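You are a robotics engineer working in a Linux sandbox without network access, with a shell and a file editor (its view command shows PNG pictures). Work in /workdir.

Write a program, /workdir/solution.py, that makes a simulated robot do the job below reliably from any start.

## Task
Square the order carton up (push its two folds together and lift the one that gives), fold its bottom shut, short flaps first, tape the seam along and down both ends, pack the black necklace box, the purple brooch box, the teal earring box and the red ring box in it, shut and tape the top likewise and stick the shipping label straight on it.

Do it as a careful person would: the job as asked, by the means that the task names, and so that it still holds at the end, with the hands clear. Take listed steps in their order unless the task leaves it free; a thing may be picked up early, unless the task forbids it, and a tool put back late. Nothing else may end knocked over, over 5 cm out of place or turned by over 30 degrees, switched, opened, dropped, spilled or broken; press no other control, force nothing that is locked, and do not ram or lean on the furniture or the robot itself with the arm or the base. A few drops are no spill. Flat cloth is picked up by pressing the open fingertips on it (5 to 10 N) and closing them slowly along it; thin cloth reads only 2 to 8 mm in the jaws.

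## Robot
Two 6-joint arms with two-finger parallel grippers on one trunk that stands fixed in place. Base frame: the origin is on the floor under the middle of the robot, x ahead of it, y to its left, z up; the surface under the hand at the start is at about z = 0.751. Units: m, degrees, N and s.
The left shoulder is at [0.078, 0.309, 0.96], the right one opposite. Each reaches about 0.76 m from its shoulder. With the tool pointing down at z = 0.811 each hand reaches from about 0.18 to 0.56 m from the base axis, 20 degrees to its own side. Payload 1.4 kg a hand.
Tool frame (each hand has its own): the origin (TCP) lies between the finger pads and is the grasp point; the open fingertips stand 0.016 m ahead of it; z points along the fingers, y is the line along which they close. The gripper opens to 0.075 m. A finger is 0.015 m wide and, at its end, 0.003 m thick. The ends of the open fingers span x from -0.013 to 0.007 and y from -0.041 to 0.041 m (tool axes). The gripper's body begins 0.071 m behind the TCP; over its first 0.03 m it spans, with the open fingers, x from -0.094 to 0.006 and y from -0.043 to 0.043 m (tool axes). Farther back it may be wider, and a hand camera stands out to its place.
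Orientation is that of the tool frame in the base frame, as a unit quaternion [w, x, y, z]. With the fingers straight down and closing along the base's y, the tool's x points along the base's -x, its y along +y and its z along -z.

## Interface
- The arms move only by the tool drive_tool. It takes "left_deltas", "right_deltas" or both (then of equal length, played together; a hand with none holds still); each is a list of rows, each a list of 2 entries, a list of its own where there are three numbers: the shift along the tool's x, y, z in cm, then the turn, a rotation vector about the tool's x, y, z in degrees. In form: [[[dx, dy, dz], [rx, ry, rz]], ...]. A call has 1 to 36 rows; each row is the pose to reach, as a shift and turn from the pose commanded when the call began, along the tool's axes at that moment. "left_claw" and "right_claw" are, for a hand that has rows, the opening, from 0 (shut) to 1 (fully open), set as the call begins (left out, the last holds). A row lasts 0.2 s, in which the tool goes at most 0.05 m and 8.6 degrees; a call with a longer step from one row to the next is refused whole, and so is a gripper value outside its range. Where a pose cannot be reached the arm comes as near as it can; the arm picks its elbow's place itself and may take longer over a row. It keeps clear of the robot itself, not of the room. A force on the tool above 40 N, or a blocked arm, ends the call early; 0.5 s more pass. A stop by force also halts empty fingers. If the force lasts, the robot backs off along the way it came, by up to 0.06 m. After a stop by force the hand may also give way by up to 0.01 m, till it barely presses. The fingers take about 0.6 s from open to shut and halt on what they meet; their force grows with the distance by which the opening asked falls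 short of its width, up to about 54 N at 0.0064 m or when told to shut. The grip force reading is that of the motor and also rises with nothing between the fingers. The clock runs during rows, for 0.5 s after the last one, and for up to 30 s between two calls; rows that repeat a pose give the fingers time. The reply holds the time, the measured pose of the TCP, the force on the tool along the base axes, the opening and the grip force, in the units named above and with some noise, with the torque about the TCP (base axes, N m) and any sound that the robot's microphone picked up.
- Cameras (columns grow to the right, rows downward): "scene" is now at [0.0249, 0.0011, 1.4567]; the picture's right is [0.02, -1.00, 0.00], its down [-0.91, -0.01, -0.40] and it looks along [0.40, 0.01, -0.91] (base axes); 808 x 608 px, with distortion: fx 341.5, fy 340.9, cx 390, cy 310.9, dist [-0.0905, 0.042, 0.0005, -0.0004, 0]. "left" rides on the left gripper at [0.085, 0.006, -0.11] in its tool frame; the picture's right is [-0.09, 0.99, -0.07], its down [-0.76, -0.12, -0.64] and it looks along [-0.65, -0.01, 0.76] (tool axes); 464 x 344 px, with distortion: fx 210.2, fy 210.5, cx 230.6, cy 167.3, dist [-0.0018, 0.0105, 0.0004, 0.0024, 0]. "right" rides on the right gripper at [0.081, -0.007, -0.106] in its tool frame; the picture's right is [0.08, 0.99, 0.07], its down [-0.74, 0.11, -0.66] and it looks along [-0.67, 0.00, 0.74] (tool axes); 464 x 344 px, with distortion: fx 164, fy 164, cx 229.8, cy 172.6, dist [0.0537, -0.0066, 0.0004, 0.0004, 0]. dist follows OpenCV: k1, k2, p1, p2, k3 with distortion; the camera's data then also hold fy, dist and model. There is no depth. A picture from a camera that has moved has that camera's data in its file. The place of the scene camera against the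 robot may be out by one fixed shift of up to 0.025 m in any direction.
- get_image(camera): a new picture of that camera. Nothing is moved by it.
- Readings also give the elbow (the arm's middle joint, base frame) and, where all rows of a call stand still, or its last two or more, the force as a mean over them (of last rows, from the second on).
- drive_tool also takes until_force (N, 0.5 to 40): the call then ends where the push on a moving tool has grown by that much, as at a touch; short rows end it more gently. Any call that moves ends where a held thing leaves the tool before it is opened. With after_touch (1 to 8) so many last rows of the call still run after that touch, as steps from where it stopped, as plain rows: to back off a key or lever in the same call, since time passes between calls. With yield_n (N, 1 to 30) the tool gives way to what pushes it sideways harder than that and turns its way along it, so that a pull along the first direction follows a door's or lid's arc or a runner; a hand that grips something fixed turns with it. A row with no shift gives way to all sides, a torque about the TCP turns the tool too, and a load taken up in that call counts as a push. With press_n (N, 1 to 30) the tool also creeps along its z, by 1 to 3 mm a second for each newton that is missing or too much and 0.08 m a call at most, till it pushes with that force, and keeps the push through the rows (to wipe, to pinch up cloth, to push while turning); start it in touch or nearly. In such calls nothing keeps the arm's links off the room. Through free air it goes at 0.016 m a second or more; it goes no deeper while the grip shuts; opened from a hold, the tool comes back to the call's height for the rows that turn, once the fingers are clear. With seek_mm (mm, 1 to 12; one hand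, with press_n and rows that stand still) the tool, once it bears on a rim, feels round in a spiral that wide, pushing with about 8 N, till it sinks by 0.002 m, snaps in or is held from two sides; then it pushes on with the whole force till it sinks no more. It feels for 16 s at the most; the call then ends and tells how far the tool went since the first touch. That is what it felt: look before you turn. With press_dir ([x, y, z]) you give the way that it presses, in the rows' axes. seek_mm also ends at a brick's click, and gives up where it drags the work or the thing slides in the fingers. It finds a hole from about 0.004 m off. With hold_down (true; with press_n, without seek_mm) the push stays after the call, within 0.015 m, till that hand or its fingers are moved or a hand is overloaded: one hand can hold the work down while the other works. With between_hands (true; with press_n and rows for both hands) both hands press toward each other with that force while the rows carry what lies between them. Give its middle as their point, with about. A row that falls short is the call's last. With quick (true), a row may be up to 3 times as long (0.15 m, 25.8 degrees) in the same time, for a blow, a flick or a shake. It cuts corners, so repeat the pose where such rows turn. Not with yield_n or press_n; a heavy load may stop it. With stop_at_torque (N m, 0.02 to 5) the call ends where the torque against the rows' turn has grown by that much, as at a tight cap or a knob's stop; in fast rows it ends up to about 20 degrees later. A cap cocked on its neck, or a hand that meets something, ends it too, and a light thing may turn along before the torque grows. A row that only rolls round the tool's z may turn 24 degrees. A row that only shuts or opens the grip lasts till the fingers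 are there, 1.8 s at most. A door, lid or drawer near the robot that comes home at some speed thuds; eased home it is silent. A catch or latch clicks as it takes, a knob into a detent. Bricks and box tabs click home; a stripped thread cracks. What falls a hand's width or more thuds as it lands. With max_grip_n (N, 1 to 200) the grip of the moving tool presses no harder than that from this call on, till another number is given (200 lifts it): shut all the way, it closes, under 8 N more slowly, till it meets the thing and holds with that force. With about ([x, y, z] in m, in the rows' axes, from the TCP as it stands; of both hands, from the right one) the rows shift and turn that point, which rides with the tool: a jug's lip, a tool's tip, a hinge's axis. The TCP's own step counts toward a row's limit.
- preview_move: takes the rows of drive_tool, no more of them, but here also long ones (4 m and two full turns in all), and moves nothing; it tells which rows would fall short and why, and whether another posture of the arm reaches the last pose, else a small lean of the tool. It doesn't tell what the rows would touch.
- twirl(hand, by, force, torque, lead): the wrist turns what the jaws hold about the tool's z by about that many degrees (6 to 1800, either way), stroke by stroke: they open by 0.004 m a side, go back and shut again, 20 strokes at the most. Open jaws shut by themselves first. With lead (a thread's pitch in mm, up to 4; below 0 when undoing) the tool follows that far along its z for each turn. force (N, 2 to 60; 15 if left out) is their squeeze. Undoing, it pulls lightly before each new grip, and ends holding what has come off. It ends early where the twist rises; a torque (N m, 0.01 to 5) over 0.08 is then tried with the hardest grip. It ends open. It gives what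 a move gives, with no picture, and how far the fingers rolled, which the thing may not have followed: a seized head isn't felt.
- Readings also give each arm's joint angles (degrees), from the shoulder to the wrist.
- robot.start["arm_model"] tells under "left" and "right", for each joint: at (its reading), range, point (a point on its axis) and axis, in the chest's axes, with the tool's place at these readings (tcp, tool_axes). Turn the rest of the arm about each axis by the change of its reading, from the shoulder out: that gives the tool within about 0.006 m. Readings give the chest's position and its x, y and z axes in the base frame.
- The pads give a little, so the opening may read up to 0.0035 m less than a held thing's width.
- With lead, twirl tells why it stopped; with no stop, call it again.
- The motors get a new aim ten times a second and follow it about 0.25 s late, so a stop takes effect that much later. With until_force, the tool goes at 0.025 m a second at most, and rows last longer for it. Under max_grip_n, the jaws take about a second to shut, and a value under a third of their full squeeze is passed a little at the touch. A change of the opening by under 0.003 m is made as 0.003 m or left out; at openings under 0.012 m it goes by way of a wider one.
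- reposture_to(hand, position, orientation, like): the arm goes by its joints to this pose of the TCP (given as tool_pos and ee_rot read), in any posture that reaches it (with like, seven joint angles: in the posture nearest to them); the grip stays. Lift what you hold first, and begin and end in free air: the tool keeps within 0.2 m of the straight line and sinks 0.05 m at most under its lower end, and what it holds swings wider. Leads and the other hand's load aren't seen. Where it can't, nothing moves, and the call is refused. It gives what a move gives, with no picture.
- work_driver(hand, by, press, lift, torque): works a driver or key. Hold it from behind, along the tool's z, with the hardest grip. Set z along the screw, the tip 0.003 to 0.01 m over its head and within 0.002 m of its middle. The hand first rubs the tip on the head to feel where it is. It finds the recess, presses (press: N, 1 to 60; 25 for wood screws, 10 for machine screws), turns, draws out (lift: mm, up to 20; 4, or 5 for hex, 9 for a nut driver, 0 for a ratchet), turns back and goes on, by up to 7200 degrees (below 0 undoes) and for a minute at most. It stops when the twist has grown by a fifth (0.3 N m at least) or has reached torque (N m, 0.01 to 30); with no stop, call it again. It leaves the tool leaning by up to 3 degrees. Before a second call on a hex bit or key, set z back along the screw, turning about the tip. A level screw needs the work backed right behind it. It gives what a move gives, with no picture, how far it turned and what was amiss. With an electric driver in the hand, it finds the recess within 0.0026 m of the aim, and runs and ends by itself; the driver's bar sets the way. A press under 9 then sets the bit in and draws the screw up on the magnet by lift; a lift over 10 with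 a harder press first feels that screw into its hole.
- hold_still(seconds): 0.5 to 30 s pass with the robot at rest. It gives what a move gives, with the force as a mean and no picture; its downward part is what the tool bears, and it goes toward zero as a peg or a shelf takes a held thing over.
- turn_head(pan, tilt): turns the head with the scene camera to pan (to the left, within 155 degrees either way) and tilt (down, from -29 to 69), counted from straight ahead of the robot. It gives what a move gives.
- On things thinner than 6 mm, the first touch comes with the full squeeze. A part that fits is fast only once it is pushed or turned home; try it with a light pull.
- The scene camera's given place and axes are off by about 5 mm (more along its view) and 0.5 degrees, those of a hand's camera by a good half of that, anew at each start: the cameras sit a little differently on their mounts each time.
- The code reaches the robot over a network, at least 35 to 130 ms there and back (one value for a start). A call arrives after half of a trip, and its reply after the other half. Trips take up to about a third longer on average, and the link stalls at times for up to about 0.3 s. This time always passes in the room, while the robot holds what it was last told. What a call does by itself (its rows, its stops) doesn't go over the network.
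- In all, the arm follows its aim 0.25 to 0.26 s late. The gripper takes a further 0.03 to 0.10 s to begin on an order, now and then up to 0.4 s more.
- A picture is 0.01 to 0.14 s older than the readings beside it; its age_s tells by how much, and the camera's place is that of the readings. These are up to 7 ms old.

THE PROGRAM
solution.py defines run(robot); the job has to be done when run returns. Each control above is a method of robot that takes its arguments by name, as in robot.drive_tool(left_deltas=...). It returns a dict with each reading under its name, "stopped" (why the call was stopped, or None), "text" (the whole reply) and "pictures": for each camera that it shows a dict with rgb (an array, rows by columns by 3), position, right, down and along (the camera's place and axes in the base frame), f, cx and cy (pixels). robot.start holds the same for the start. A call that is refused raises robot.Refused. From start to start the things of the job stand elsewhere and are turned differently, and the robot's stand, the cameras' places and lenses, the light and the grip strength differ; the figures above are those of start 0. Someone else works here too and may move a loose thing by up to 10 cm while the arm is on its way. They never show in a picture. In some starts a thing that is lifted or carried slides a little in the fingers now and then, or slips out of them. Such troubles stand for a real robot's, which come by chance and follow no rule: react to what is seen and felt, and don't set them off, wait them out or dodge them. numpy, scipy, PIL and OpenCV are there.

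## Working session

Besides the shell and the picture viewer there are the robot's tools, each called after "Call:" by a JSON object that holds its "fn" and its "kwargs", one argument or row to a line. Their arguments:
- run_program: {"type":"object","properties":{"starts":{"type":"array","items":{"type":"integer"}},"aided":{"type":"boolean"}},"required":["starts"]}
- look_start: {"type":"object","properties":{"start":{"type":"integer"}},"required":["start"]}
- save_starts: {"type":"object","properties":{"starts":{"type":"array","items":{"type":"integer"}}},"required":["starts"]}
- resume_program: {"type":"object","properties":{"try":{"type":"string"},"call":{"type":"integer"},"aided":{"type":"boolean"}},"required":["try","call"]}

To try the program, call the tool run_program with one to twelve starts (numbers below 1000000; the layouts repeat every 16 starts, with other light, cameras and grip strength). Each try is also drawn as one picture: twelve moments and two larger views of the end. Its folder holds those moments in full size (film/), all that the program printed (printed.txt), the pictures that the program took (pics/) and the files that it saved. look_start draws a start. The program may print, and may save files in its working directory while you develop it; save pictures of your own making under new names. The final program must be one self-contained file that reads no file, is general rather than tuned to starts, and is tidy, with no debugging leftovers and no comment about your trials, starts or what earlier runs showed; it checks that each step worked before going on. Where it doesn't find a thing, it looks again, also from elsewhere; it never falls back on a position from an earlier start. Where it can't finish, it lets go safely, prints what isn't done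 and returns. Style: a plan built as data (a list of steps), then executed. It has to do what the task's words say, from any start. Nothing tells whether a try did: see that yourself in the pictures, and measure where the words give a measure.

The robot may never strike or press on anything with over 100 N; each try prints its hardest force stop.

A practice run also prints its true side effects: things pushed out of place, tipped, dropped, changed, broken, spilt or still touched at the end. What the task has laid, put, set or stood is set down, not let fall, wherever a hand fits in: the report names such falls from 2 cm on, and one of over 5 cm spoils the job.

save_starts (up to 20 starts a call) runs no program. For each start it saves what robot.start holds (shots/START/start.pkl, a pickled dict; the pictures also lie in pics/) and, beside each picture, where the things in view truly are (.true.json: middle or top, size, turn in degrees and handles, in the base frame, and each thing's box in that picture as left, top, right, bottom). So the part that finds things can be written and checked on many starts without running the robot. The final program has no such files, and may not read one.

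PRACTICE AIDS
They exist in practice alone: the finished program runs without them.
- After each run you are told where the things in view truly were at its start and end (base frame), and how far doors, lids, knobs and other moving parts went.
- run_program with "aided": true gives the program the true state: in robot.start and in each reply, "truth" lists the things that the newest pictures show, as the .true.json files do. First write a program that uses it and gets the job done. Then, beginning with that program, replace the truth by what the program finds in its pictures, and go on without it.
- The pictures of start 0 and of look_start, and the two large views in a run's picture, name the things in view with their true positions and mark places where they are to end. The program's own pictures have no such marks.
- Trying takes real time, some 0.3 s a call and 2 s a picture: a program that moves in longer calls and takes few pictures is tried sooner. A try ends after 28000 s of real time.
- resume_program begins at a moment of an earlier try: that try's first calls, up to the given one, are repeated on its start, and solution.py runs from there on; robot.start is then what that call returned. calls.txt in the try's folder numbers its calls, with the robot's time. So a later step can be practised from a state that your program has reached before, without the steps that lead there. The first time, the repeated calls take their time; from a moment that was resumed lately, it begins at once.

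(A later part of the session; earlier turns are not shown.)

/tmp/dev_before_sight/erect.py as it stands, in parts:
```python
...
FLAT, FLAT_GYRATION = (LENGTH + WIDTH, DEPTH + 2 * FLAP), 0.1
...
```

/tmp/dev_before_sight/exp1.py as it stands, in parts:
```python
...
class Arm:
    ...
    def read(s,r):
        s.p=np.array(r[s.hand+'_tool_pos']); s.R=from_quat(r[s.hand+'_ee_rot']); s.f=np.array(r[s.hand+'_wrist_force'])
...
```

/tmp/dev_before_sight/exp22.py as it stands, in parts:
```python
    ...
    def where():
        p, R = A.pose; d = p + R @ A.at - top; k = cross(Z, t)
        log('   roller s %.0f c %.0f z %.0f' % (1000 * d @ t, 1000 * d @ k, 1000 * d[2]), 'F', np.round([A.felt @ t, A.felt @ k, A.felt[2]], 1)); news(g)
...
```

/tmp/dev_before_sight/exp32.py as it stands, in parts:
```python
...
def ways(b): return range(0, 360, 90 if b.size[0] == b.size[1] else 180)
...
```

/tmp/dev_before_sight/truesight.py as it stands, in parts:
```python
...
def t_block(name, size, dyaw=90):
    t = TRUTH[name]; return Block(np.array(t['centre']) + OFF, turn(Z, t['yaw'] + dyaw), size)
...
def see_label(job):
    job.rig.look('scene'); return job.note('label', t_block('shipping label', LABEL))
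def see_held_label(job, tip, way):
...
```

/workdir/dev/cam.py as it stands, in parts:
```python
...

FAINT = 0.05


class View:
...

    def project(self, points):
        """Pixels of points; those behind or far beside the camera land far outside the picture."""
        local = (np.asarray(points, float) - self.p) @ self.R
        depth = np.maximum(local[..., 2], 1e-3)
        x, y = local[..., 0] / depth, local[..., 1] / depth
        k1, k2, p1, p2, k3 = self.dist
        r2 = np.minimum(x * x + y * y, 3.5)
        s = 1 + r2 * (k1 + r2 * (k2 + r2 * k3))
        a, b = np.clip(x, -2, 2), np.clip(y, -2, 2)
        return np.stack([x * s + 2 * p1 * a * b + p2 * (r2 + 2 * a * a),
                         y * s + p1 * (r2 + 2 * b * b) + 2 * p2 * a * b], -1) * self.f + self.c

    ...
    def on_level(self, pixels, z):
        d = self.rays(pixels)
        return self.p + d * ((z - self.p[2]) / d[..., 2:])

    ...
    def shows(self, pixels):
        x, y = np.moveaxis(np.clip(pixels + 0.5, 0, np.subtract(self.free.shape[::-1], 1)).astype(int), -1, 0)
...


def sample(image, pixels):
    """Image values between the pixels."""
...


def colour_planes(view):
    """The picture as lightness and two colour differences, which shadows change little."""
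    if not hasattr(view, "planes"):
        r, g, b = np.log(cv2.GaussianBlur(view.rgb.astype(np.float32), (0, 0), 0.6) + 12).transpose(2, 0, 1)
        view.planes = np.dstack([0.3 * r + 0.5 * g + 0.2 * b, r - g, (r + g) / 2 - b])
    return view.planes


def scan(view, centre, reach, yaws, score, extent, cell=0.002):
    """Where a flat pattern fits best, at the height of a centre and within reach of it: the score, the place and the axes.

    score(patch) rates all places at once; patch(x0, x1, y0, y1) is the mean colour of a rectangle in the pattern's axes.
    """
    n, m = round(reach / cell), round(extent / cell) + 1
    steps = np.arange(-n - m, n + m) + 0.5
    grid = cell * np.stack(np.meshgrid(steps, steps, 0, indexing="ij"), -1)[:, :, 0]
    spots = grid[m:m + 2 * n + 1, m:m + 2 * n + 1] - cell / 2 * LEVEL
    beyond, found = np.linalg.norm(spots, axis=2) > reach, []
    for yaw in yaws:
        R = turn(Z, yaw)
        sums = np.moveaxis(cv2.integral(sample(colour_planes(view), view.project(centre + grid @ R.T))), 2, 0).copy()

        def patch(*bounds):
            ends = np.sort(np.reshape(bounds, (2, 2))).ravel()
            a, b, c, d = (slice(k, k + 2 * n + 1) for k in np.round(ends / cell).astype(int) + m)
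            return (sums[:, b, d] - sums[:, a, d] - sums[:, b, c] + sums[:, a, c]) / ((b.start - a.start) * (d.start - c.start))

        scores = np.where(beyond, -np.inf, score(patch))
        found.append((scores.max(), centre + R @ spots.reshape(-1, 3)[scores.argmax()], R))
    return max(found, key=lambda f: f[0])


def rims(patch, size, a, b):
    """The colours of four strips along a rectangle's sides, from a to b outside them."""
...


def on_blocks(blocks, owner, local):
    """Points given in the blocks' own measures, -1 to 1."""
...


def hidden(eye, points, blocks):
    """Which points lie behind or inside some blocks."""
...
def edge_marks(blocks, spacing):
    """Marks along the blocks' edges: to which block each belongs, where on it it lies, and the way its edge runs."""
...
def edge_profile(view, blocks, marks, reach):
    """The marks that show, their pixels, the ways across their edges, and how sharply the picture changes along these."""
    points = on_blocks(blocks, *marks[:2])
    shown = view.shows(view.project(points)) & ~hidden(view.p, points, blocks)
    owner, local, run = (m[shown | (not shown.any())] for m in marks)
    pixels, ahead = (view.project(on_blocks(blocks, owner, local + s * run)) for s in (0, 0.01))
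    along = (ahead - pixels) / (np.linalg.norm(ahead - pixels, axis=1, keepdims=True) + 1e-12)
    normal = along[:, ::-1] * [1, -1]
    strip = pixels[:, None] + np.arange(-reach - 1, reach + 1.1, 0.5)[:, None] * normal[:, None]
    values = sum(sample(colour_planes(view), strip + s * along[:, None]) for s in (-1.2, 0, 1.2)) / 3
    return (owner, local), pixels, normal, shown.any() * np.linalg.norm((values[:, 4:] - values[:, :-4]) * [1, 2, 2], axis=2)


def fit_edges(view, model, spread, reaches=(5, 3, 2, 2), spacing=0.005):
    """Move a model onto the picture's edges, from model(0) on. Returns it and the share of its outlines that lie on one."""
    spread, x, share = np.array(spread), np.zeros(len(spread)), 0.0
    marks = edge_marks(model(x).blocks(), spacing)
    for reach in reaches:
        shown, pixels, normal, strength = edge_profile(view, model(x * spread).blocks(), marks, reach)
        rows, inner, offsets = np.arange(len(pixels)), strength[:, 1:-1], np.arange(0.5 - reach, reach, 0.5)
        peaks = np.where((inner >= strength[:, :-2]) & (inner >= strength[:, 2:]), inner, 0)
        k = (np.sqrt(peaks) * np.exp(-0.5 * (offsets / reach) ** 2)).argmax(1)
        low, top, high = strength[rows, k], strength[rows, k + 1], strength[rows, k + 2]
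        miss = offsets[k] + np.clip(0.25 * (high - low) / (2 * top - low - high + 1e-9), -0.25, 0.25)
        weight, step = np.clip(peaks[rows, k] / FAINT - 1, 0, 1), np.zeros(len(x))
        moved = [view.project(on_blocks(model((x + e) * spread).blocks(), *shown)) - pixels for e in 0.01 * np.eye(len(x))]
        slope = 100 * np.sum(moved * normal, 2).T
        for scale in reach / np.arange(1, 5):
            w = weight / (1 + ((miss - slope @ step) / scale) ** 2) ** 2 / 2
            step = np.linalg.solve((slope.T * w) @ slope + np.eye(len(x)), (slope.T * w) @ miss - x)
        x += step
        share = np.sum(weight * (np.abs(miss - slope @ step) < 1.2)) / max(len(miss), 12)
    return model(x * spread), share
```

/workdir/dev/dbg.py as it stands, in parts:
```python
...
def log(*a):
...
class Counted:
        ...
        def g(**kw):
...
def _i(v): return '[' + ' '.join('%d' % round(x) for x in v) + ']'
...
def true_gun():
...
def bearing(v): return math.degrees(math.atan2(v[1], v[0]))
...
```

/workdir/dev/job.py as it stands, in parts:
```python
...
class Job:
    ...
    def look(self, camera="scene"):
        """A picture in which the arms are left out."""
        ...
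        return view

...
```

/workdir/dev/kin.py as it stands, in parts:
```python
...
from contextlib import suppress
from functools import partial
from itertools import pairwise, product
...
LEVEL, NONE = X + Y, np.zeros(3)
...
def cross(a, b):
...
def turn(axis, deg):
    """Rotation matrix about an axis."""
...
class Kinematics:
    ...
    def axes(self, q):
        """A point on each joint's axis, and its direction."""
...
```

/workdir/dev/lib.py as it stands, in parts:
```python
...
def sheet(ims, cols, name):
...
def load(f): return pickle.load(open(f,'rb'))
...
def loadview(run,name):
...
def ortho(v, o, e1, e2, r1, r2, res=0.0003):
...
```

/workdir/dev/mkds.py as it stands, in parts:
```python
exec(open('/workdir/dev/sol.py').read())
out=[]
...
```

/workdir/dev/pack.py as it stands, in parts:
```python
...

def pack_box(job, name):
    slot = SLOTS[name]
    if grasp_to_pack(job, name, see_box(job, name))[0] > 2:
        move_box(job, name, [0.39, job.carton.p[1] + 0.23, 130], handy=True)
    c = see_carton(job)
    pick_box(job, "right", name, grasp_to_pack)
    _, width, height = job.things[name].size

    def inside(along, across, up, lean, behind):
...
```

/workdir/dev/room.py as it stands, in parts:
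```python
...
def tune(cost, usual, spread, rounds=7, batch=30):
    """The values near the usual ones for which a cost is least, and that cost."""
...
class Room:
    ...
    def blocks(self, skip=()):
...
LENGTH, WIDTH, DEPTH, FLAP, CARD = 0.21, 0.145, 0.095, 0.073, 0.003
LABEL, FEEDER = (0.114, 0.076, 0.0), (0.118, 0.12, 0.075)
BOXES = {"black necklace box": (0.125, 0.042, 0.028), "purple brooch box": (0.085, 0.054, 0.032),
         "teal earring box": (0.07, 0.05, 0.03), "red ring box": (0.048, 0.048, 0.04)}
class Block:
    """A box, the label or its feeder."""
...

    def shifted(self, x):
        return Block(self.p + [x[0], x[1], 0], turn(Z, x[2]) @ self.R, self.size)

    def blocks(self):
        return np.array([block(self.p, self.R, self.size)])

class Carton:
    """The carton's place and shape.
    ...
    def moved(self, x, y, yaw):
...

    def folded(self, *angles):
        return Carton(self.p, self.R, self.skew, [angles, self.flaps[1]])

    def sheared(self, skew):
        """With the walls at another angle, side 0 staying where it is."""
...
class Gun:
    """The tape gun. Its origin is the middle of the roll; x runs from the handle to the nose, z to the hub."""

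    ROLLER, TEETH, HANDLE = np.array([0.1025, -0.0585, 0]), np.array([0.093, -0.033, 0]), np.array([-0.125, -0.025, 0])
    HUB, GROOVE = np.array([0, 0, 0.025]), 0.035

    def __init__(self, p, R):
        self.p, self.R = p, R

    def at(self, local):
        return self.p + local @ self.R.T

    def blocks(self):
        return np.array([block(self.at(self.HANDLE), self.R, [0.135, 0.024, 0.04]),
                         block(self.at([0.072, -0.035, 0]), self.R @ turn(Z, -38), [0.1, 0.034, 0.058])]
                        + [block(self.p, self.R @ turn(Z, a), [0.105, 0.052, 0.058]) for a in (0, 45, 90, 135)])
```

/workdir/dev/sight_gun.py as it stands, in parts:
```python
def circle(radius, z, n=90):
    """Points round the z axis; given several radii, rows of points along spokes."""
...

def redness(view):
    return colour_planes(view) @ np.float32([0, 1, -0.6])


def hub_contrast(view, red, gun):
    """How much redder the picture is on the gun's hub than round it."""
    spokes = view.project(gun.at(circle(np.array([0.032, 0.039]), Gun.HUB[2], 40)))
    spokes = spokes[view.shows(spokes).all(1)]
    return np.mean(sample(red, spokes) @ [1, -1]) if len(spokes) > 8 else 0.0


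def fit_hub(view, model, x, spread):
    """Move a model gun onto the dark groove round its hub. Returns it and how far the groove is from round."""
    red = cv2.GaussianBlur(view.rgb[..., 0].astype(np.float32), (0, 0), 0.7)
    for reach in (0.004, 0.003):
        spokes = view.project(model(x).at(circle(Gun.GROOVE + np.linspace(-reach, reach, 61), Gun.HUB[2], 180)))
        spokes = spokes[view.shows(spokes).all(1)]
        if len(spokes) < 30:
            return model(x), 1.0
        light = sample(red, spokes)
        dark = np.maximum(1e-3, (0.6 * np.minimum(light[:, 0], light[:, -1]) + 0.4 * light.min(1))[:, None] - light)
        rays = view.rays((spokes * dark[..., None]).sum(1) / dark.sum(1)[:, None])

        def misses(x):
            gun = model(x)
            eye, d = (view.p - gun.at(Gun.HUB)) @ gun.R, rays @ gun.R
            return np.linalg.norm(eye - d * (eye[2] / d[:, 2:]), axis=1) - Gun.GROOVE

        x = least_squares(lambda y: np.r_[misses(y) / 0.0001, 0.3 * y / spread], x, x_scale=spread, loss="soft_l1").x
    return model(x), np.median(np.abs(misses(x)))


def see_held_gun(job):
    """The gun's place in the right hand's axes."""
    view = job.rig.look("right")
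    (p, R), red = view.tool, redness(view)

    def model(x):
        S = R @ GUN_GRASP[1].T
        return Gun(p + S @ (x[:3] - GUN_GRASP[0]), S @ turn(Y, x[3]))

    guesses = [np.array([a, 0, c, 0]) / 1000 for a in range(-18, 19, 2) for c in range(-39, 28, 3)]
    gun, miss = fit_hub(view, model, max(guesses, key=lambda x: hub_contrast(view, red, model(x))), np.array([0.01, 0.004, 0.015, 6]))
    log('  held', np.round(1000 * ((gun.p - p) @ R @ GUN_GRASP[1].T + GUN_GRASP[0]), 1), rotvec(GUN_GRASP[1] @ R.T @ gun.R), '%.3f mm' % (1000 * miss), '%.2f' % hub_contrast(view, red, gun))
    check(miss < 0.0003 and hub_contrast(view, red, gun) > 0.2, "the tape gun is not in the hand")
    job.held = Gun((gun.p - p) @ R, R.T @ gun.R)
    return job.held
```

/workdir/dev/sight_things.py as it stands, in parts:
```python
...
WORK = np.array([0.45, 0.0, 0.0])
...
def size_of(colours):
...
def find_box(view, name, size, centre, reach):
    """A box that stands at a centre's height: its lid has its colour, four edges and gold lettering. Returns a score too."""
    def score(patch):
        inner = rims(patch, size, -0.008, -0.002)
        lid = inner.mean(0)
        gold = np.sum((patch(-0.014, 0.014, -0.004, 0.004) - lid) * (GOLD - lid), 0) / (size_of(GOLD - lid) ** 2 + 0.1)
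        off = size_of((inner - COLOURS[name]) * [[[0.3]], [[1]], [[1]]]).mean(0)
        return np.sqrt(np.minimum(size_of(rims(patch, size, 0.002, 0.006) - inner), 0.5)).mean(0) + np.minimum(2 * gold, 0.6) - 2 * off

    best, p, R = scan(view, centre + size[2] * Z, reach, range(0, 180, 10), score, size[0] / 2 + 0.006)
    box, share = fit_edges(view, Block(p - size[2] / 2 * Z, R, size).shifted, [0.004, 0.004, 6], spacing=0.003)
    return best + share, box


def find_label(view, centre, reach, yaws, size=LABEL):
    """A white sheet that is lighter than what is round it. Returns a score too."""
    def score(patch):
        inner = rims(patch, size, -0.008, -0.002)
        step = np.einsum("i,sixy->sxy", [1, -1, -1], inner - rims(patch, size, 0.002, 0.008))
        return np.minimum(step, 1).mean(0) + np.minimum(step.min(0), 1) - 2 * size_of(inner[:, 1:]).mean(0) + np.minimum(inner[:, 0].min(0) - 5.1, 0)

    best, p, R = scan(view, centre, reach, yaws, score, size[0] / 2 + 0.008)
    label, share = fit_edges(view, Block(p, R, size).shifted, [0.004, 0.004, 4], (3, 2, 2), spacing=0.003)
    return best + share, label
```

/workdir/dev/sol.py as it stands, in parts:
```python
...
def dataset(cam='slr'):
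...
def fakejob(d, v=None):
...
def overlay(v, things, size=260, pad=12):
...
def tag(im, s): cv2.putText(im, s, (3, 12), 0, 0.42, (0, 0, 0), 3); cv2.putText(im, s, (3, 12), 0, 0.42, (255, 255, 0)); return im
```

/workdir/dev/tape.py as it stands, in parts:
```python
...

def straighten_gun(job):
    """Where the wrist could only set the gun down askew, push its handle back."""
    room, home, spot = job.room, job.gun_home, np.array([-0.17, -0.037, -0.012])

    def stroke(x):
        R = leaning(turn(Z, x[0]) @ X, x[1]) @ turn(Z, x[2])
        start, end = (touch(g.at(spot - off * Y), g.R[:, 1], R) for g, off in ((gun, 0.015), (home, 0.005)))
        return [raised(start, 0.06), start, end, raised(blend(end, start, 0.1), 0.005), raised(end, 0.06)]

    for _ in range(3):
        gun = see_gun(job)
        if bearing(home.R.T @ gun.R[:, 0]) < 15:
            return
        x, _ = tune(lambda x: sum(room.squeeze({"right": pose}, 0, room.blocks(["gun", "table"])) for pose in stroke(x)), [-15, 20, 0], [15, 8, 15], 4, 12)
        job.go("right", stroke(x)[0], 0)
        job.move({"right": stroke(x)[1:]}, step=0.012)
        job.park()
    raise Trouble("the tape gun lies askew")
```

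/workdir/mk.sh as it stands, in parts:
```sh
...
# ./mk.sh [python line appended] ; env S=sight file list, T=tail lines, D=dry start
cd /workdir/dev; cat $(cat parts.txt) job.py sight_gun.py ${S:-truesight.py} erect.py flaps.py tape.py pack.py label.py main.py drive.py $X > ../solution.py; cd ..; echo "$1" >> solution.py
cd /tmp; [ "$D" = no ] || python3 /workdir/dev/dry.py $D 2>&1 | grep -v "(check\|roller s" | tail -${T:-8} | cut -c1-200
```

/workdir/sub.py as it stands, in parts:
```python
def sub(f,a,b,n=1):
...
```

View /workdir/v/m.png

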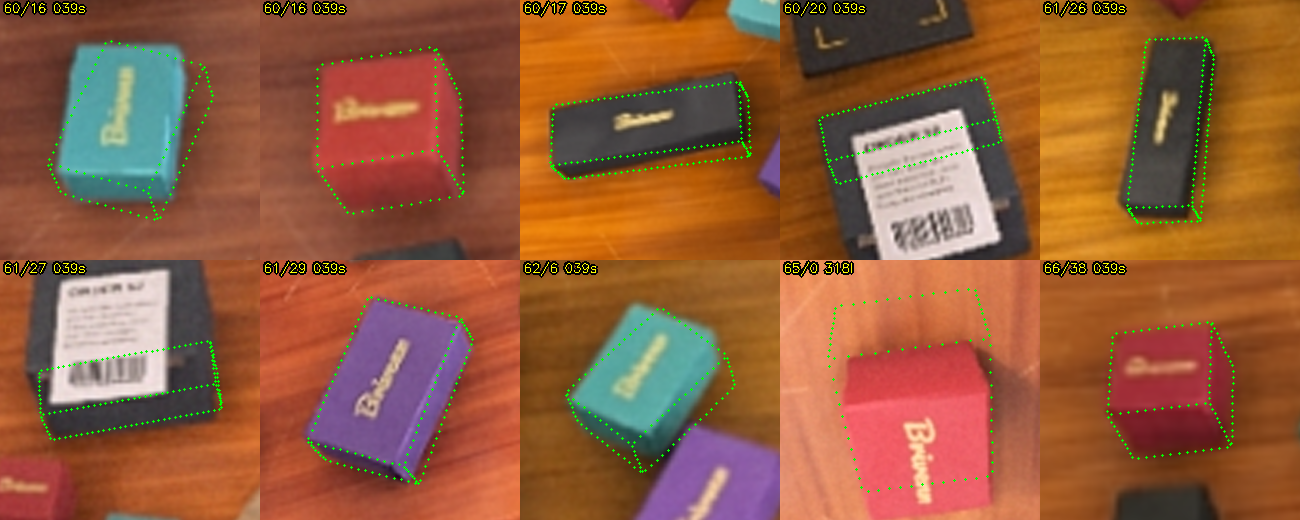

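```bash
cd /workdir && cat > /tmp/a.py <<'E'
exec(open('/workdir/dev/sol.py').read())
for d in dataset():
  for i,k in (('60/16 039s',2),('60/17 039s',0),('61/26 039s',0)):
    if d['id']!=i: continue
    job=fakejob(d); v=job.look(); z=d['z0']; n=list(BOXES)[k]; size=BOXES[n]; b=t_block(n,size)
    sc,f=find_box(v,n,size,b.p*LEVEL+z*Z,0.03)
    for s in (f,b.shifted([0,0,5]),b.shifted([0,0,-9])):
      o=[]
      for it in range(4):
        o.append('%.1f'%((bearing(s.R[:,0])-bearing(b.R[:,0])+90)%180-90)); s,sh=fit_edges(v,s.shifted,[.004,.004,6],(4,),0.003); o.append('(%.2f)'%sh)
      print(i,*o)
    B=f.blocks(); sh,px,nm,st=edge_profile(v,B,edge_marks(B,0.01),4)
    if k==0 and '17' in i: print(np.c_[sh[1]*10,100*st].astype(int)[:36:3])
E
python3 /tmp/a.py
```

```text
60/16 039s -16.4 (0.39) -15.7 (0.43) -13.7 (0.46) -12.1 (0.51)
60/16 039s 5.0 (0.76) 0.8 (0.77) 0.3 (0.78) 0.1 (0.79)
60/16 039s -9.0 (0.73) -3.1 (0.79) -0.8 (0.79) -0.5 (0.80)
60/17 039s 1.6 (0.76) 1.8 (0.77) 1.9 (0.77) 1.9 (0.78)
60/17 039s 5.0 (0.78) 2.4 (0.77) 2.1 (0.76) 1.9 (0.77)
60/17 039s -9.0 (0.47) -7.0 (0.51) -6.0 (0.45) -5.8 (0.46)
[[ -9 -10  10  17  26  23  60 122 171 199 192 173 159 145 130 113  85  58  38  22]
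 [ -4 -10  10  21  32  41  47  63  90 120 148 160 151 132 105  75  50  30  16   8]
 [  0 -10  10  12  15  39  74 105 131 142 142 140 134 122 102  76  50  29  15   7]
 [  5 -10  10  43  63  83 102 121 134 141 148 147 140 123  95  66  39  22  11   5]
 [ -9  10 -10  25  44  68  99 125 137 135 118  99  83  71  65  58  43  25   3  20]
 [ -4  10 -10  34  58  91 125 147 151 147 144 147 160 161 137 102  66  36  21  11]
 [  0  10 -10  42  68  98 126 144 154 158 162 159 147 118  74  35  15  24  26  24]
 [  5  10 -10  55  83 113 138 149 150 140 129 119 112  98  76  42  10  25  36  25]
 [ -9  10  10   3   3   5   7  11  15  19  25  29  30  27  21  16  21  38  66  99]
 [ -4  10  10   1   1   2   5   9  14  18  21  22  21  18  16  18  30  51  81 113]
 [  0  10  10   3   2   2   3   4   8  14  20  25  25  21  18  22  36  62  91 121]
 [  5  10  10   2   2   1   1   3   8  16  23  28  26  22  24  36  61  92 123 146]]
61/26 039s 4.8 (0.54) 4.2 (0.52) 4.2 (0.52) 4.2 (0.53)
61/26 039s 5.0 (0.50) 3.9 (0.52) 3.8 (0.51) 3.8 (0.51)
61/26 039s -9.0 (0.30) -6.2 (0.39) -3.5 (0.41) -2.9 (0.43)
```

```bash
cd /workdir && cat > /tmp/e.py <<'E'
from sub import sub
sub('cam','''    values = sum(sample(colour_planes(view), strip + s * along[:, None]) for s in (-1.2, 0, 1.2)) / 3
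    return (owner, local), pixels, normal, shown.any() * np.linalg.norm((values[:, 4:] - values[:, :-4]) * [1, 2, 2], axis=2)''',
'''    values = sum(sample(view.smooth, strip + s * along[:, None]) for s in (-1.2, 0, 1.2)) @ MIX.T
    change = np.linalg.norm((values[:, 4:] - values[:, :-4]) * [1, 1.5, 1.5], axis=2) / values[..., :1].mean(1)
    return (owner, local), pixels, normal, change * shown.any()''')
s=open('dev/cam.py').read()
s=s[:s.index('def colour_planes')]+s[s.index('def scan('):]
s=s.replace('colour_planes(view)','view.planes').replace('FAINT = 0.05\n','MIX = np.float32([[0.3, 0.5, 0.2], [1, -1, 0], [0.5, 0.5, -1]])\nFAINT = 0.05\n')
s=s.replace('''    def project(self''','''    @cached_property
    def smooth(self):
        return cv2.GaussianBlur(self.rgb.astype(np.float32), (0, 0), 0.6) + 12

    @cached_property
    def planes(self):
        """The picture as lightness and two colour differences, which shadows change little."""
        return np.log(self.smooth) @ MIX.T

    def project(self''')
s=s.replace('''    return max(found, key=lambda f: f[0])''','''    return sorted(found, key=lambda f: -f[0])''').replace('''    """Where a flat pattern fits best, at the height of a centre and within reach of it: the score, the place and the axes.
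''','''    """Where a flat pattern fits at the height of a centre and within reach of it: a score, place and axes for each yaw, the best first.
''')
s=s.replace('reaches=(5, 3, 2, 2)','reaches=(5, 4, 4, 3, 3, 2, 2)').replace('for scale in reach / np.arange(1, 5):','for scale in (reach, 0.7 * reach):')
s=s.replace('np.sqrt(peaks) * np.exp','peaks * np.exp').replace('weight, step = np.clip(peaks[rows, k] / FAINT - 1, 0, 1), np.zeros(len(x))','weight, step = support(peaks[rows, k]), np.zeros(len(x))')
s=s.replace('np.sum(weight * (np.abs(miss - slope @ step) < 1.2))','np.sum(weight / (1 + ((miss - slope @ step) / 1.5) ** 2))')
s=s.replace('''def fit_edges(''','''def support(change):
    return change ** 2 / (change ** 2 + FAINT ** 2)


def fit_edges(''').replace('FAINT = 0.05','FAINT = 0.1')
open('dev/cam.py','w').write(s)
sub('kin','import partial','import cached_property, partial')
sub('sight_gun','colour_planes(view)','view.planes')
sub('sight_things','''        inner = rims(patch, size, -0.008, -0.002)
        lid''','''        inner = rims(patch, size, -0.01, -0.002)
        lid''')
sub('sight_things','''        return np.sqrt(np.minimum(size_of(rims(patch, size, 0.002, 0.006) - inner), 0.5)).mean(0) + np.minimum(2 * gold, 0.6) - 2 * off

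    best, p, R = scan(view, centre + size[2] * Z, reach, range(0, 180, 10), score, size[0] / 2 + 0.006)
    box, share = fit_edges(view, Block(p - size[2] / 2 * Z, R, size).shifted, [0.004, 0.004, 6], spacing=0.003)
    return best + share, box
''','''        edges = np.sqrt(np.minimum(size_of(rims(patch, size, 0, 0.004) - rims(patch, size, -0.004, 0)), 0.8)).mean(0)
        return edges + np.minimum(2 * gold, 1) - 2 * off - size_of(inner - lid).mean(0)

    fits = []
    for points, p, R in scan(view, centre + size[2] * Z, reach, range(0, 180, 9), score, size[0] / 2 + 0.006)[:3]:
        box, share = fit_edges(view, Block(p - size[2] / 2 * Z, R, size).shifted, [0.004, 0.004, 6], spacing=0.003)
        fits.append((points + 2 * share, box))
    return max(fits, key=lambda fit: fit[0])
''')
sub('sight_things',"size[0] / 2 + 0.008)\n","size[0] / 2 + 0.008)[0]\n")
E
PYTHONPATH=. python3 /tmp/e.py && S="sight_things.py truesight.py" D=no ./mk.sh; cat > dev/tbox.py <<'E'
exec(open('/workdir/dev/sol.py').read())
S={}; done=set(); t0=time.time(); ims=[]
def err(b,t,per=180): return np.r_[1000*(b.p-t.p)[:2],(bearing(b.R[:,0])-bearing(t.R[:,0])+per/2)%per-per/2]
for d in dataset():
    first=d['name']=='039s'; none='straighten' in d['step']
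    if not (first and d['run'][1] not in done or d['name'][-1]!='s' and 'pack_box' in d['step'] or none): continue
    if first: done.add(d['run'][1])
    job=fakejob(d); v=job.look(); z=d['z0']
    for n,size in BOXES.items():
        if none: S.setdefault((n[:5],2,0),[]).append([find_box(v,n,size,np.array([0.42,0.08,z]),0.33)[0]]); continue
        if not first and list(BOXES).index(n)!=int(d['step'].split()[0])-5: continue
        b=t_block(n,size); inside=np.linalg.norm((b.p-d['carton'].p)[:2])<0.1
        sc,f=find_box(v,n,size,np.array([0.42,0.08,z]),0.33) if first else find_box(v,n,size,(d['carton'].p if inside else b.p+[.01,-.01,0])*LEVEL+(z+0.006*inside)*Z,0.1)
        e=err(f,b,90 if 'red' in n else 180); S.setdefault((n[:5],first,inside),[]).append(np.r_[sc,e])
        if (np.abs(e)>[6,6,3.5]).any(): print(d['id'],n,'%.2f'%sc,_i(e)); ims.append(tag(overlay(v,[f]),d['id']))
    if first:
        sc,f=find_label(v,np.array([0.6,0.06,z+.075]),0.25,range(-42,43,6)); S.setdefault(('label',1,0),[]).append(np.r_[sc,err(f,t_block('shipping label',LABEL))])
np.set_printoptions(precision=1)
for k in sorted(S): a=np.array(S[k]); print(k[0],int(k[1]),int(k[2]),len(a),a.min(0),np.median(a,0),a.max(0))
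print(time.time()-t0); ims and sheet(ims[:10],5,'m')
E
python3 dev/tbox.py
```

```text
60/22 039s red ring box 2.11 [-1 0 4]
62/6 039s red ring box 2.27 [1 -2 4]
63/0 039s red ring box 2.33 [0 0 5]
63/11 039s red ring box 2.33 [-1 -1 4]
66/33 039s red ring box 2.40 [-1 -1 -4]
66/38 039s red ring box 2.54 [-1 -2 4]
black 0 0 13 [ 2.7 -5.4 -3.  -0.6] [ 3.2  0.6 -0.4  0.1] [3.6 4.  2.4 0.9]
black 0 1 7 [ 2.3 -1.2 -1.  -1.4] [ 2.8  0.8  0.2 -0.3] [3.  2.  1.6 0.4]
black 1 0 32 [ 2.6 -1.2 -1.7 -0.9] [ 2.9  0.5 -0.3  0.4] [3.2 2.6 2.2 1.1]
black 2 0 9 [-0.5] [1.2] [1.6]
label 1 0 32 [ 2.5 -3.3 -1.6 -0.6] [ 2.6 -0.6 -0.5 -0.1] [2.8 1.7 1.2 0.4]
purpl 0 0 13 [ 2.8 -0.9 -3.8 -0.6] [ 3.3  1.2 -1.  -0.1] [3.6 3.3 2.  0.4]
purpl 0 1 7 [ 1.4 -0.5 -1.4 -2.9] [ 2.7  0.7 -0.2  0.2] [3.  2.7 1.  1. ]
purpl 1 0 32 [ 2.7 -1.1 -2.  -1.4] [ 3.1  0.8 -0.5  0.2] [3.4 2.5 1.4 1.3]
purpl 2 0 9 [-1.2] [0.6] [0.9]
red r 0 0 12 [ 2.  -1.5 -3.4 -1.2] [ 2.4  0.8 -0.   0. ] [3.1 4.1 1.2 1.5]
red r 0 1 6 [ 2.4 -0.1 -3.9 -3. ] [2.5 0.  0.3 0.5] [3.  3.9 4.4 2.2]
red r 1 0 32 [ 2.1 -2.8 -2.  -4.3] [ 2.5 -0.7 -0.7  0.4] [2.9 2.  1.  4.7]
red r 2 0 9 [-1.3] [0.6] [1.]
teal  0 0 11 [ 2.4 -1.5 -1.  -0.6] [ 3.4  1.9 -0.2  0.1] [3.6 3.9 2.2 1.9]
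teal  0 1 6 [ 2.8 -1.2 -1.8 -1.7] [ 3.  -0.3  0.2 -0.9] [ 3.2  2.9  1.1 -0.5]
teal  1 0 32 [ 2.6 -2.2 -1.5 -1.6] [ 3.   0.1 -0.4  0.8] [3.4 1.2 1.1 2.8]
teal  2 0 9 [-1.5] [0.4] [0.6]
130.13278460502625
```

```bash
cd /workdir && cat > /tmp/a.py <<'E'
exec(open('/workdir/dev/sol.py').read())
ims=[]
for d in dataset():
    if d['id'] not in ('60/23 039s','60/16 039s','67/33 140r','67/34 156r','61/29 039s','60/18 039s'): continue
    job=fakejob(d); v=job.look(); g=true_gun(); g.blocks=lambda B=g.blocks()[:1]: B
    im=ortho(v,g.p+0.02*Z,g.R[:,0],g.R[:,1],(-0.22,0.14),(-0.1,0.08),0.0006)
    B=g.blocks(); P=np.vstack([on_blocks(B,*edge_marks(B,0.006)[:2]),g.at(circle(0.035,0.025,24))]); P=P[~hidden(v.p,P,B)]
    for q in (v.on_level(v.project(P),g.p[2]+0.02)-g.p)@g.R: cv2.circle(im,(int((q[0]+.22)/.0006),int((.08-q[1])/.0006)),1,(255,255,255),-1)
    ims.append(tag(im,d['id']+' %.4f'%(g.p[2]-d['z0'])))
sheet(ims,2,'m')
E
python3 /tmp/a.py
```

```text
(no output)
```

View /workdir/v/m.png

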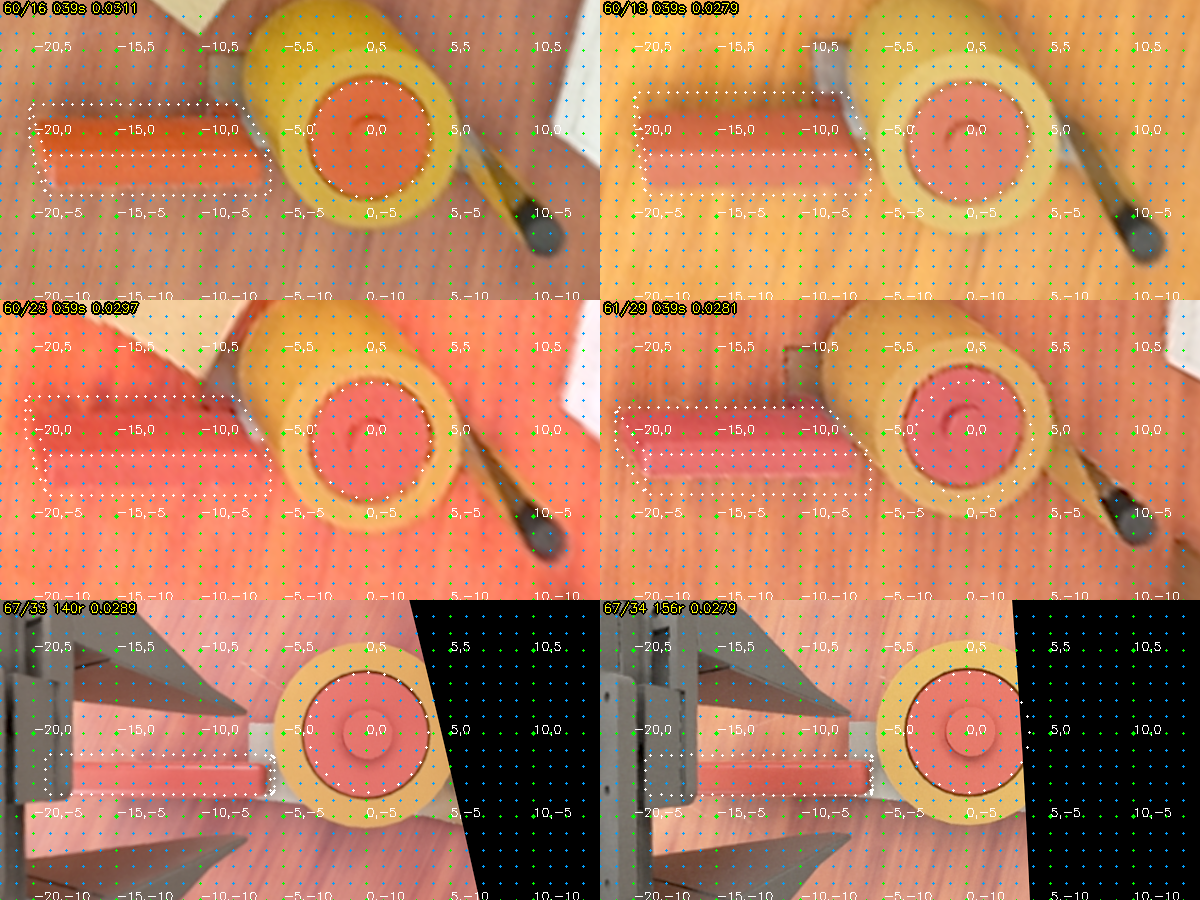

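```bash
cd /workdir && cat > /tmp/e.py <<'E'
from sub import sub
sub('room','''    def folded(self, *angles):''','''    def shifted(self, x):
        """Changed in place (x, y, yaw), skew and the angles of four flaps."""
        return self.sheared(max(self.skew + x[3], 1.5)).moved(*self.place + x[:3]).folded(*self.flaps[0] + x[4:])

    def folded(self, *angles):''')
sub('room','''    def at(self, local):''','''    def shifted(self, x):
        return Gun(self.p + [x[0], x[1], 0], turn(Z, x[2]) @ self.R)

    def at(self, local):''')
sub('cam','''def fit_edges(''','''def agreement(view, blocks, marks):
    """For each mark that shows, how well it lies on an edge of the picture."""
    return support(edge_profile(view, blocks, marks, 1)[3].max(1))


def fit_edges(''')
s=open('dev/sight_gun.py').read()
a=s.index('def redness'); b=s.index('def fit_hub')
s=s[:a]+'''def hub_contrast(view, gun, shifts=NONE):
    """How much of the way round its hub the picture turns from red to yellow, for a gun shifted in many ways."""
    spokes = view.project(gun.at(circle(np.array([0.031, 0.04]), Gun.HUB[2], 30) + np.reshape(shifts, (-1, 1, 1, 3))))
    change = sample(view.planes @ np.float32([0, 1, -0.6]), spokes.reshape(-1, 60, 2)).reshape(-1, 30, 2) @ [1, -1]
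    shown = view.shows(spokes).all(2)
    return np.sum(np.tanh(change / 0.3) * shown, 1) / np.maximum(shown.sum(1), 8)


'''+s[b:]
s=s.replace('''    (p, R), red = view.tool, redness(view)
''','''    p, R = view.tool
''').replace('''    guesses = [np.array([a, 0, c, 0]) / 1000 for a in range(-18, 19, 2) for c in range(-39, 28, 3)]
    gun, miss = fit_hub(view, model, max(guesses, key=lambda x: hub_contrast(view, red, model(x))), np.array([0.01, 0.004, 0.015, 6]))
''','''    shifts = np.array(list(product(range(-18, 19, 2), [0], range(-39, 28, 3)))) / 1000
    first = shifts[hub_contrast(view, model(np.zeros(4)), shifts).argmax()]
    gun, miss = fit_hub(view, model, np.r_[first, 0], np.array([0.01, 0.004, 0.015, 6]))
''').replace("hub_contrast(view, red, gun) > 0.2","hub_contrast(view, gun)[0] > 0.6").replace("hub_contrast(view, red, gun)","hub_contrast(view, gun)[0]")
s=s.replace('''def see_held_gun''','''def find_gun(view, centre, reach):
    """The gun on the table: its hub gives the place, its handle and its black roller the way it lies. Returns a score too."""
    def handle(gun):
        return Block(gun.at(Gun.HANDLE), gun.R, [0.127, 0.02, 0.031]).blocks()

    def way(gun):
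        roller = view.project(gun.at(Gun.ROLLER + circle(0.006, Gun.HUB[2], 8)))
        dark = view.shows(roller) * np.clip(4.8 - sample(view.planes, roller[None])[0] @ [1, 1, 0], 0, 0.6)
        return np.sum(agreement(view, handle(gun), marks) - 0.3) / 50 + dark.mean()

    steps, gun = np.arange(-reach, reach, 0.004), Gun(centre + Gun.HEIGHT / 2 * Z, np.eye(3))
    shifts = np.array(list(product(steps, steps, [0])))
    scores = hub_contrast(view, gun, shifts) * view.shows(view.project(gun.at(Gun.HUB + shifts)))
    gun, _ = fit_hub(view, gun.shifted(shifts[scores.argmax()]).shifted, NONE, np.array([0.003, 0.003, 1]))
    marks = edge_marks(handle(gun), 0.006)
    return scores.max(), max((gun.shifted([0, 0, yaw]) for yaw in range(360)), key=way)


def see_held_gun''')
open('dev/sight_gun.py','w').write(s)
sub('room',"HUB, GROOVE = np.array([0, 0, 0.025]), 0.035","HUB, GROOVE, HEIGHT = np.array([0, 0, 0.025]), 0.035, 0.058")
E
PYTHONPATH=. python3 /tmp/e.py; cat > dev/sight_carton.py <<'E'


# ---------------------------------------------------------------- finding the carton

CARD_TINT, TINT_MEASURE = np.array([0.2, 0.42]), np.array([[4.0, 14.0], [6.0, -9.0]])


def find_flat_carton(view, level):
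    """A rectangle of card, turned the way that its slots show. Returns the share of its outlines that are seen too."""
    def score(patch):
        inner = rims(patch, FLAT, -0.015, -0.005)
        edges = np.sqrt(np.minimum(size_of((rims(patch, FLAT, 0.005, 0.015) - inner)[:, 1:]), 0.6))
        return (edges - size_of(inner[:, 1:] - CARD_TINT[:, None, None]) - size_of(inner - inner.mean(0))).mean(0)

    _, p, R = scan(view, WORK - 0.2 * Y + (level + 0.008) * Z, 0.4, range(0, 180, 3), score, 0.2, 0.005)[0]
    fits = [fit_edges(view, Carton(p - 0.002 * Z, np.c_[u, Z, cross(u, Z)], 2).shifted, [0.005, 0.005, 2] + [0.1] * 5) for u in (R[:, 0], -R[:, 0])]
    return max(fits, key=lambda fit: fit[1])[::-1]


def tints(view, flat):
    """The colours of the card and of the table round it."""
    rings = view.project(flat.p + circle(np.array([0.09, 0.24]), 0))
    return np.median(sample(view.planes, rings)[..., 1:], 0) + [[0.04, 0.06], [0, 0]]


def find_carton(view, guess, colours, loose):
    """Fit a guess to the card's patch in the picture, then to its edges. Returns a score too."""
    card, table = (np.linalg.norm((view.planes[::2, ::2, 1:] - tint) @ TINT_MEASURE, axis=2) for tint in colours)
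    likely = np.float32(np.clip(np.minimum(2.2 - card, table - card), -1, 1) * view.free[::2, ::2])
    corners = np.arange(12).repeat(4), np.tile([(-1, -1, 0), (1, -1, 0), (1, 1, 0), (-1, 1, 0)], (12, 1))
    marks = edge_marks(guess.blocks(), 0.008)

    def covered(carton):
        mask = np.zeros(likely.shape, np.uint8)
        for plate in view.project(on_blocks(carton.blocks(), *corners)).reshape(12, 4, 2):
            cv2.fillConvexPoly(mask, np.int32(8 * plate), 1, shift=4)
        return likely[mask > 0].sum()

    def outlined(carton):
        return np.sum(agreement(view, carton.blocks(), marks) - 0.5)

    skew = 6.0 if guess.flaps[1].min() < 45 and guess.flaps[0].max() < 45 else 0.5
    area = (view.f[0] / 2) ** 2 * LENGTH * WIDTH / np.sum((guess.p - view.p) ** 2)
    carton = guess
    for width in (1, 0.25):
        x, _ = tune(lambda x: 60 * (9 - covered(carton.shifted(np.r_[x, 0, 0, 0, 0])) / area), np.zeros(4), width * np.array([0.03, 0.03, 8, skew]), 7, 20)
        carton = carton.shifted(np.r_[x, 0, 0, 0, 0])
    carton, share = fit_edges(view, carton.shifted, [0.01, 0.01, 4, skew] + [2] * 4, (6, 5, 4, 3))
    for side in loose:
        carton = max((carton.folded(*np.where(np.arange(4) == side, angle, carton.flaps[0])) for angle in range(-3, 106, 3)), key=outlined)
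    carton, share = fit_edges(view, carton.shifted, [0.005, 0.005, 2, 2] + [2] * 4, (3, 2, 2))
    return (share, covered(carton) / area), carton
E
S="sight_things.py sight_carton.py truesight.py" D=no ./mk.sh; cat > dev/tgun.py <<'E'
exec(open('/workdir/dev/sol.py').read())
S={}; done=set(); t0=time.time(); ims=[]
def err(b,t,per=360): return np.r_[1000*(b.p-t.p)[:2],(bearing(b.R[:,0])-bearing(t.R[:,0])+per/2)%per-per/2]
for d in dataset():
    first=d['name']=='039s'
    if not (first and d['run'][1] not in done or 'take_gun' in d['step'] and d['name'][-1]=='r' or 'put_gun' in d['step'] and d['name'][-1]=='s'): continue
    if first: done.add(d['run'][1])
    job=fakejob(d); v=job.look(); z=d['z0']; g=true_gun()
    sc,f=find_gun(v,np.array([0.5,-0.45,z]),0.28) if first else find_gun(v,g.p*LEVEL+z*Z+[.01,.01,0],0.13)
    e=err(f,g); S.setdefault(('gun',first,d['name'][-1]),[]).append(np.r_[10*sc,e])
    if (np.abs(e)>[8,8,4]).any(): print(d['id'],'%.2f'%sc,_i(e)); ims.append(tag(overlay(v,[f]),d['id']))
    if first:
        sc,f=find_flat_carton(v,z); e=err(f,d['carton']); S.setdefault(('flat',1,''),[]).append(np.r_[10*sc,e,1000*(f.p-d['carton'].p)[2]])
        if (np.abs(e)>[6,6,2]).any(): print(d['id'],'flat %.2f'%sc,_i(e)); ims.append(tag(overlay(v,[f]),d['id']))
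np.set_printoptions(precision=1)
for k in sorted(S): a=np.array(S[k]); print(*k,len(a),a.min(0),np.median(a,0),a.max(0))
print(time.time()-t0); ims and sheet(ims[:10],5,'m')
E
python3 dev/tgun.py
```

```text
61/29 039s 0.97 [-8 7 0]
66/43 194s 0.41 [-116 -104 154]
flat 1  32 [ 5.2 -1.4 -2.5 -0.3 -3.4] [ 6.   0.2 -0.5  0.1 -0.6] [6.4 2.1 2.4 0.4 1.2]
gun False r 17 [ 9.7 -4.4 -3.5 -0. ] [ 9.9 -3.4 -0.2  1. ] [9.9 0.2 0.9 1. ]
gun False s 10 [   4.1 -116.2 -103.8    0. ] [ 9.4 -3.6  1.   1. ] [  9.8  -1.7   3.2 154. ]
gun True s 32 [ 9.  -8.3 -0.7 -0. ] [ 9.6 -3.4  2.   1. ] [9.9 0.1 7.3 1. ]
39.38087344169617
```

```bash
cd /workdir && cat > dev/tcar.py <<'E'
exec(open('/workdir/dev/sol.py').read()); tune=_tune
part,parts,every=map(int,sys.argv[1:4]); far=float(sys.argv[4]); T={}; out=[]; t0=time.time()
for i,d in enumerate(d for d in dataset('s') if d['run'][0]>=62 and d['fresh'] and d['name']!='039s'):
    if i%(parts*every)!=part*every: continue
    s=d['run'][1]; c=d['carton']; rng=np.random.default_rng(i)
    if not (c.R[2,2]>0.99 or c.R[2,1]>0.99): continue
    if s not in T:
        f=sorted(glob.glob('/workdir/runs/*_start%d/039s.png'%s))[-1]; v=loadview((int(f.split('/')[3][:3]),s),'039s'); T[s]=tints(v,find_flat_carton(v,d['z0'])[1])
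    job=fakejob(d); v=job.look(); up=c.R[2,2]>0.9; yaw=bearing(c.R[:,0]); u=turn(Z,yaw)@X
    shut=c.flaps[1].min()>45
    g=Carton([*c.p[:2],d['z0']+(DEPTH/2+(CARD/2 if shut else FLAP) if up else CARD+WIDTH/2*math.sin(math.radians(c.skew)))],turn(Z,yaw) if up else np.c_[u,Z,cross(u,Z)],c.skew,[c.flaps[0],[90*shut]*4])
    loose=any(w in d['step'] for w in ('fold_','trap','check_shut')); free=not shut and c.flaps[0].max()<45
    a=rng.uniform(0,6.3); x=np.r_[far*math.cos(a),far*math.sin(a),rng.normal()*8,(rng.normal()*10 if up else rng.normal()*5*(c.skew>10)) if free else rng.normal(),rng.normal(size=4)*(8 if loose else 0.7)]
    sc,f=find_carton(v,g.shifted(x),T[s],range(4) if loose else ())
    e=np.r_[1000*(f.p-c.p)[:2],(bearing(f.R[:,0])-yaw+180)%360-180,f.skew-c.skew,f.flaps[0]-c.flaps[0]]
    bad=(np.abs(e)>[5,5,2.5,4,8,8,8,8]).any(); out.append((d['id'],d['step'],sc,e,tag(overlay(v,[f],320),d['id']) if bad else None))
pickle.dump(out,open('/tmp/tc%d.pkl'%part,'wb')); print(len(out),'%.1f s each'%((time.time()-t0)/len(out)))
E
cat > dev/tcar2.py <<'E'
exec(open('/workdir/dev/sol.py').read()); out=load('/tmp/tc0.pkl')+load('/tmp/tc1.pkl'); S={}; ims=[]
np.set_printoptions(precision=1)
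for i,st,sc,e,im in sorted(out,key=lambda o:o[1]):
    if im is None: S.setdefault(('%s ' % st.split()[0] if st[0] in '39' else '')+st.split()[2][:10],[]).append(np.r_[10*np.array(sc),e])
    else: print(i,st[:16],np.round(sc,2).tolist(),_i(e)) if len(ims)<25 else 0; ims.append(im)
if len(sys.argv)>1:
  for k in S: a=np.array(S[k]); n=a.shape[1]-8; print(k,len(a),a[:,:n].min(0),np.median(a[:,:n],0),np.median(a[:,n:n+4],0),np.abs(a[:,n:n+4]).max(0))
print(len(ims),'bad of',len(out)); ims and sheet(ims[:15],5,'m')
E
cat > tc.sh <<'E'
export OMP_NUM_THREADS=1; python3 dev/tcar.py 0 2 $1 $2 & python3 dev/tcar.py 1 2 $1 $2; wait; python3 dev/tcar2.py $3
E
sh tc.sh 1 0.02 v
```

```text
183 0.6 s each
184 0.6 s each
62/6 056s 1 1 open_carton [0.5, 2.3] [4 -3 1 4 1 0 -3 -3]
63/1 067s 1 1 open_carton [0.66, 2.28] [0 -2 0 2 3 3 -8 -2]
63/6 057s 1 1 open_carton [0.62, 2.15] [-1 0 0 1 3 2 -8 -2]
66/44 446s 10 0 stick_label [0.61, 0.18] [3 -2 0 1 -21 0 -3 0]
67/33 451s 10 0 stick_label [0.61, 0.24] [0 0 0 1 -18 0 -3 1]
66/44 448s 11 0 straighten_ [0.61, 0.18] [3 -2 0 1 -21 0 -3 0]
67/37 468s 11 0 straighten_ [0.6, 0.31] [1 0 0 1 -3 -8 1 -8]
66/44 067s 2 0 stand_carton [0.59, 1.36] [5 -2 0 0 0 -1 -1 -1]
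64/5 114s 3 0 fold_short_f [0.55, 1.81] [3 1 0 1 2 0 -1 -97]
66/44 087s 3 0 fold_short_f [0.54, 1.78] [4 -2 0 0 0 1 -1 -95]
67/33 108s 3 0 fold_short_f [0.54, 1.78] [3 0 0 0 0 3 0 -92]
67/39 087s 3 0 fold_short_f [0.61, 1.82] [3 0 0 0 0 1 0 -17]
64/0 112s 3 0 fold_short_f [0.55, 1.85] [3 0 0 0 0 1 -1 -95]
66/38 087s 3 0 fold_short_f [0.55, 1.84] [2 -2 0 0 1 2 -1 -86]
67/34 124s 3 0 fold_short_f [0.46, 1.84] [2 -1 0 0 1 1 -1 -85]
67/38 098s 3 0 fold_short_f [0.54, 1.85] [2 -3 1 0 1 2 -1 -85]
64/5 144s 3 3 fold_long_fl [0.54, 0.88] [1 1 0 2 0 -47 9 15]
66/44 117s 3 3 fold_long_fl [0.53, 0.97] [4 -2 0 1 0 -49 8 15]
67/33 138s 3 3 fold_long_fl [0.56, 0.88] [1 0 0 1 -1 -50 -1 0]
67/37 144s 3 3 fold_long_fl [0.59, 0.94] [2 1 0 1 0 -47 9 15]
64/0 142s 3 3 fold_long_fl [0.5, 0.93] [2 1 0 0 -4 -50 8 0]
66/37 144s 3 3 fold_long_fl [0.58, 0.95] [0 0 0 1 0 -47 1 0]
66/38 117s 3 3 fold_long_fl [0.59, 0.96] [0 -1 0 0 -3 0 1 15]
66/43 142s 3 3 fold_long_fl [0.5, 0.75] [0 1 0 1 0 -47 -61 0]
67/34 154s 3 3 fold_long_fl [0.49, 0.92] [1 0 0 0 -5 -48 -2 12]
make_room 10 [ 5.9 22.2] [ 6.2 23.3] [ 0.2  0.2  0.2 -0.5] [2.5 0.5 0.2 0.5]
place_flat 42 [ 5.4 21.8] [ 6.1 24.3] [ 0.4 -0.2  0.1 -0.2] [2.6 1.2 0.4 1.2]
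open_carto 47 [ 5.2 16.8] [ 6.  23.7] [ 0.1 -0.4  0.2 -0.5] [3.7 1.8 0.8 1.9]
stick_labe 24 [4.9 1.5] [6.  3.5] [0.8 0.2 0.  0.5] [2.9 2.  0.4 1.3]
straighten 5 [5.8 1.5] [6. 2.] [ 0.6 -0.1  0.1  0.9] [3.  2.1 0.1 1.2]
stand_cart 25 [5.2 8.4] [ 6.  15.4] [ 2.9 -0.2  0.1  0.2] [4.6 2.5 0.6 1.9]
square_car 18 [ 5.5 18.5] [ 6.  19.5] [ 3.  -0.3  0.   0.3] [4.3 2.5 0.7 0.9]
place_cart 16 [ 4.8 15.9] [ 5.9 17.7] [ 2.4 -0.9  0.2  0.4] [4.1 3.9 0.5 1.3]
check_squa 1 [ 4.8 16. ] [ 4.8 16. ] [ 4.1 -1.5 -0.2  1.1] [4.1 1.5 0.2 1.1]
3 fold_short 7 [ 5.8 18.3] [ 6.1 20.7] [1.7 0.  0.3 0.4] [2.6 1.3 0.4 0.7]
3 place_cart 13 [ 5.5 14.7] [ 6.  15.6] [2.1 0.1 0.2 0.2] [3.5 2.1 0.3 0.9]
3 take_gun 3 [5.3 8.9] [5.3 9.1] [1.8 0.7 0.1 0.5] [2.  0.8 0.3 0.8]
3 put_gun_ba 6 [4.9 4.5] [5.3 7.2] [ 2.2 -0.2  0.   0.4] [4.  1.8 0.2 1.1]
turn_carto 7 [ 5.8 13.9] [ 6.5 14.8] [ 1.6 -0.8  0.1 -0.1] [4.3 2.  0.6 0.4]
pack_box 75 [ 5.3 13.1] [ 5.9 17.6] [ 2.3 -0.9  0.2  0.4] [3.9 3.8 0.4 1.2]
9 place_cart 5 [5.5 9.8] [ 5.9 10.5] [ 3.2 -1.   0.1  0.8] [3.5 1.4 0.4 1.5]
9 fold_short 2 [5.9 9.9] [ 5.9 10. ] [ 3.  -1.   0.2  0.4] [3.2 1.2 0.2 0.4]
9 trap_short 1 [5.9 7.9] [5.9 7.9] [0.6 0.5 0.  0.7] [0.6 0.5 0.  0.7]
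9 put_gun_ba 4 [5.6 3.4] [5.9 5. ] [ 1.  -0.2  0.1  0.7] [2.6 1.7 0.3 1.3]
56 bad of 367
```

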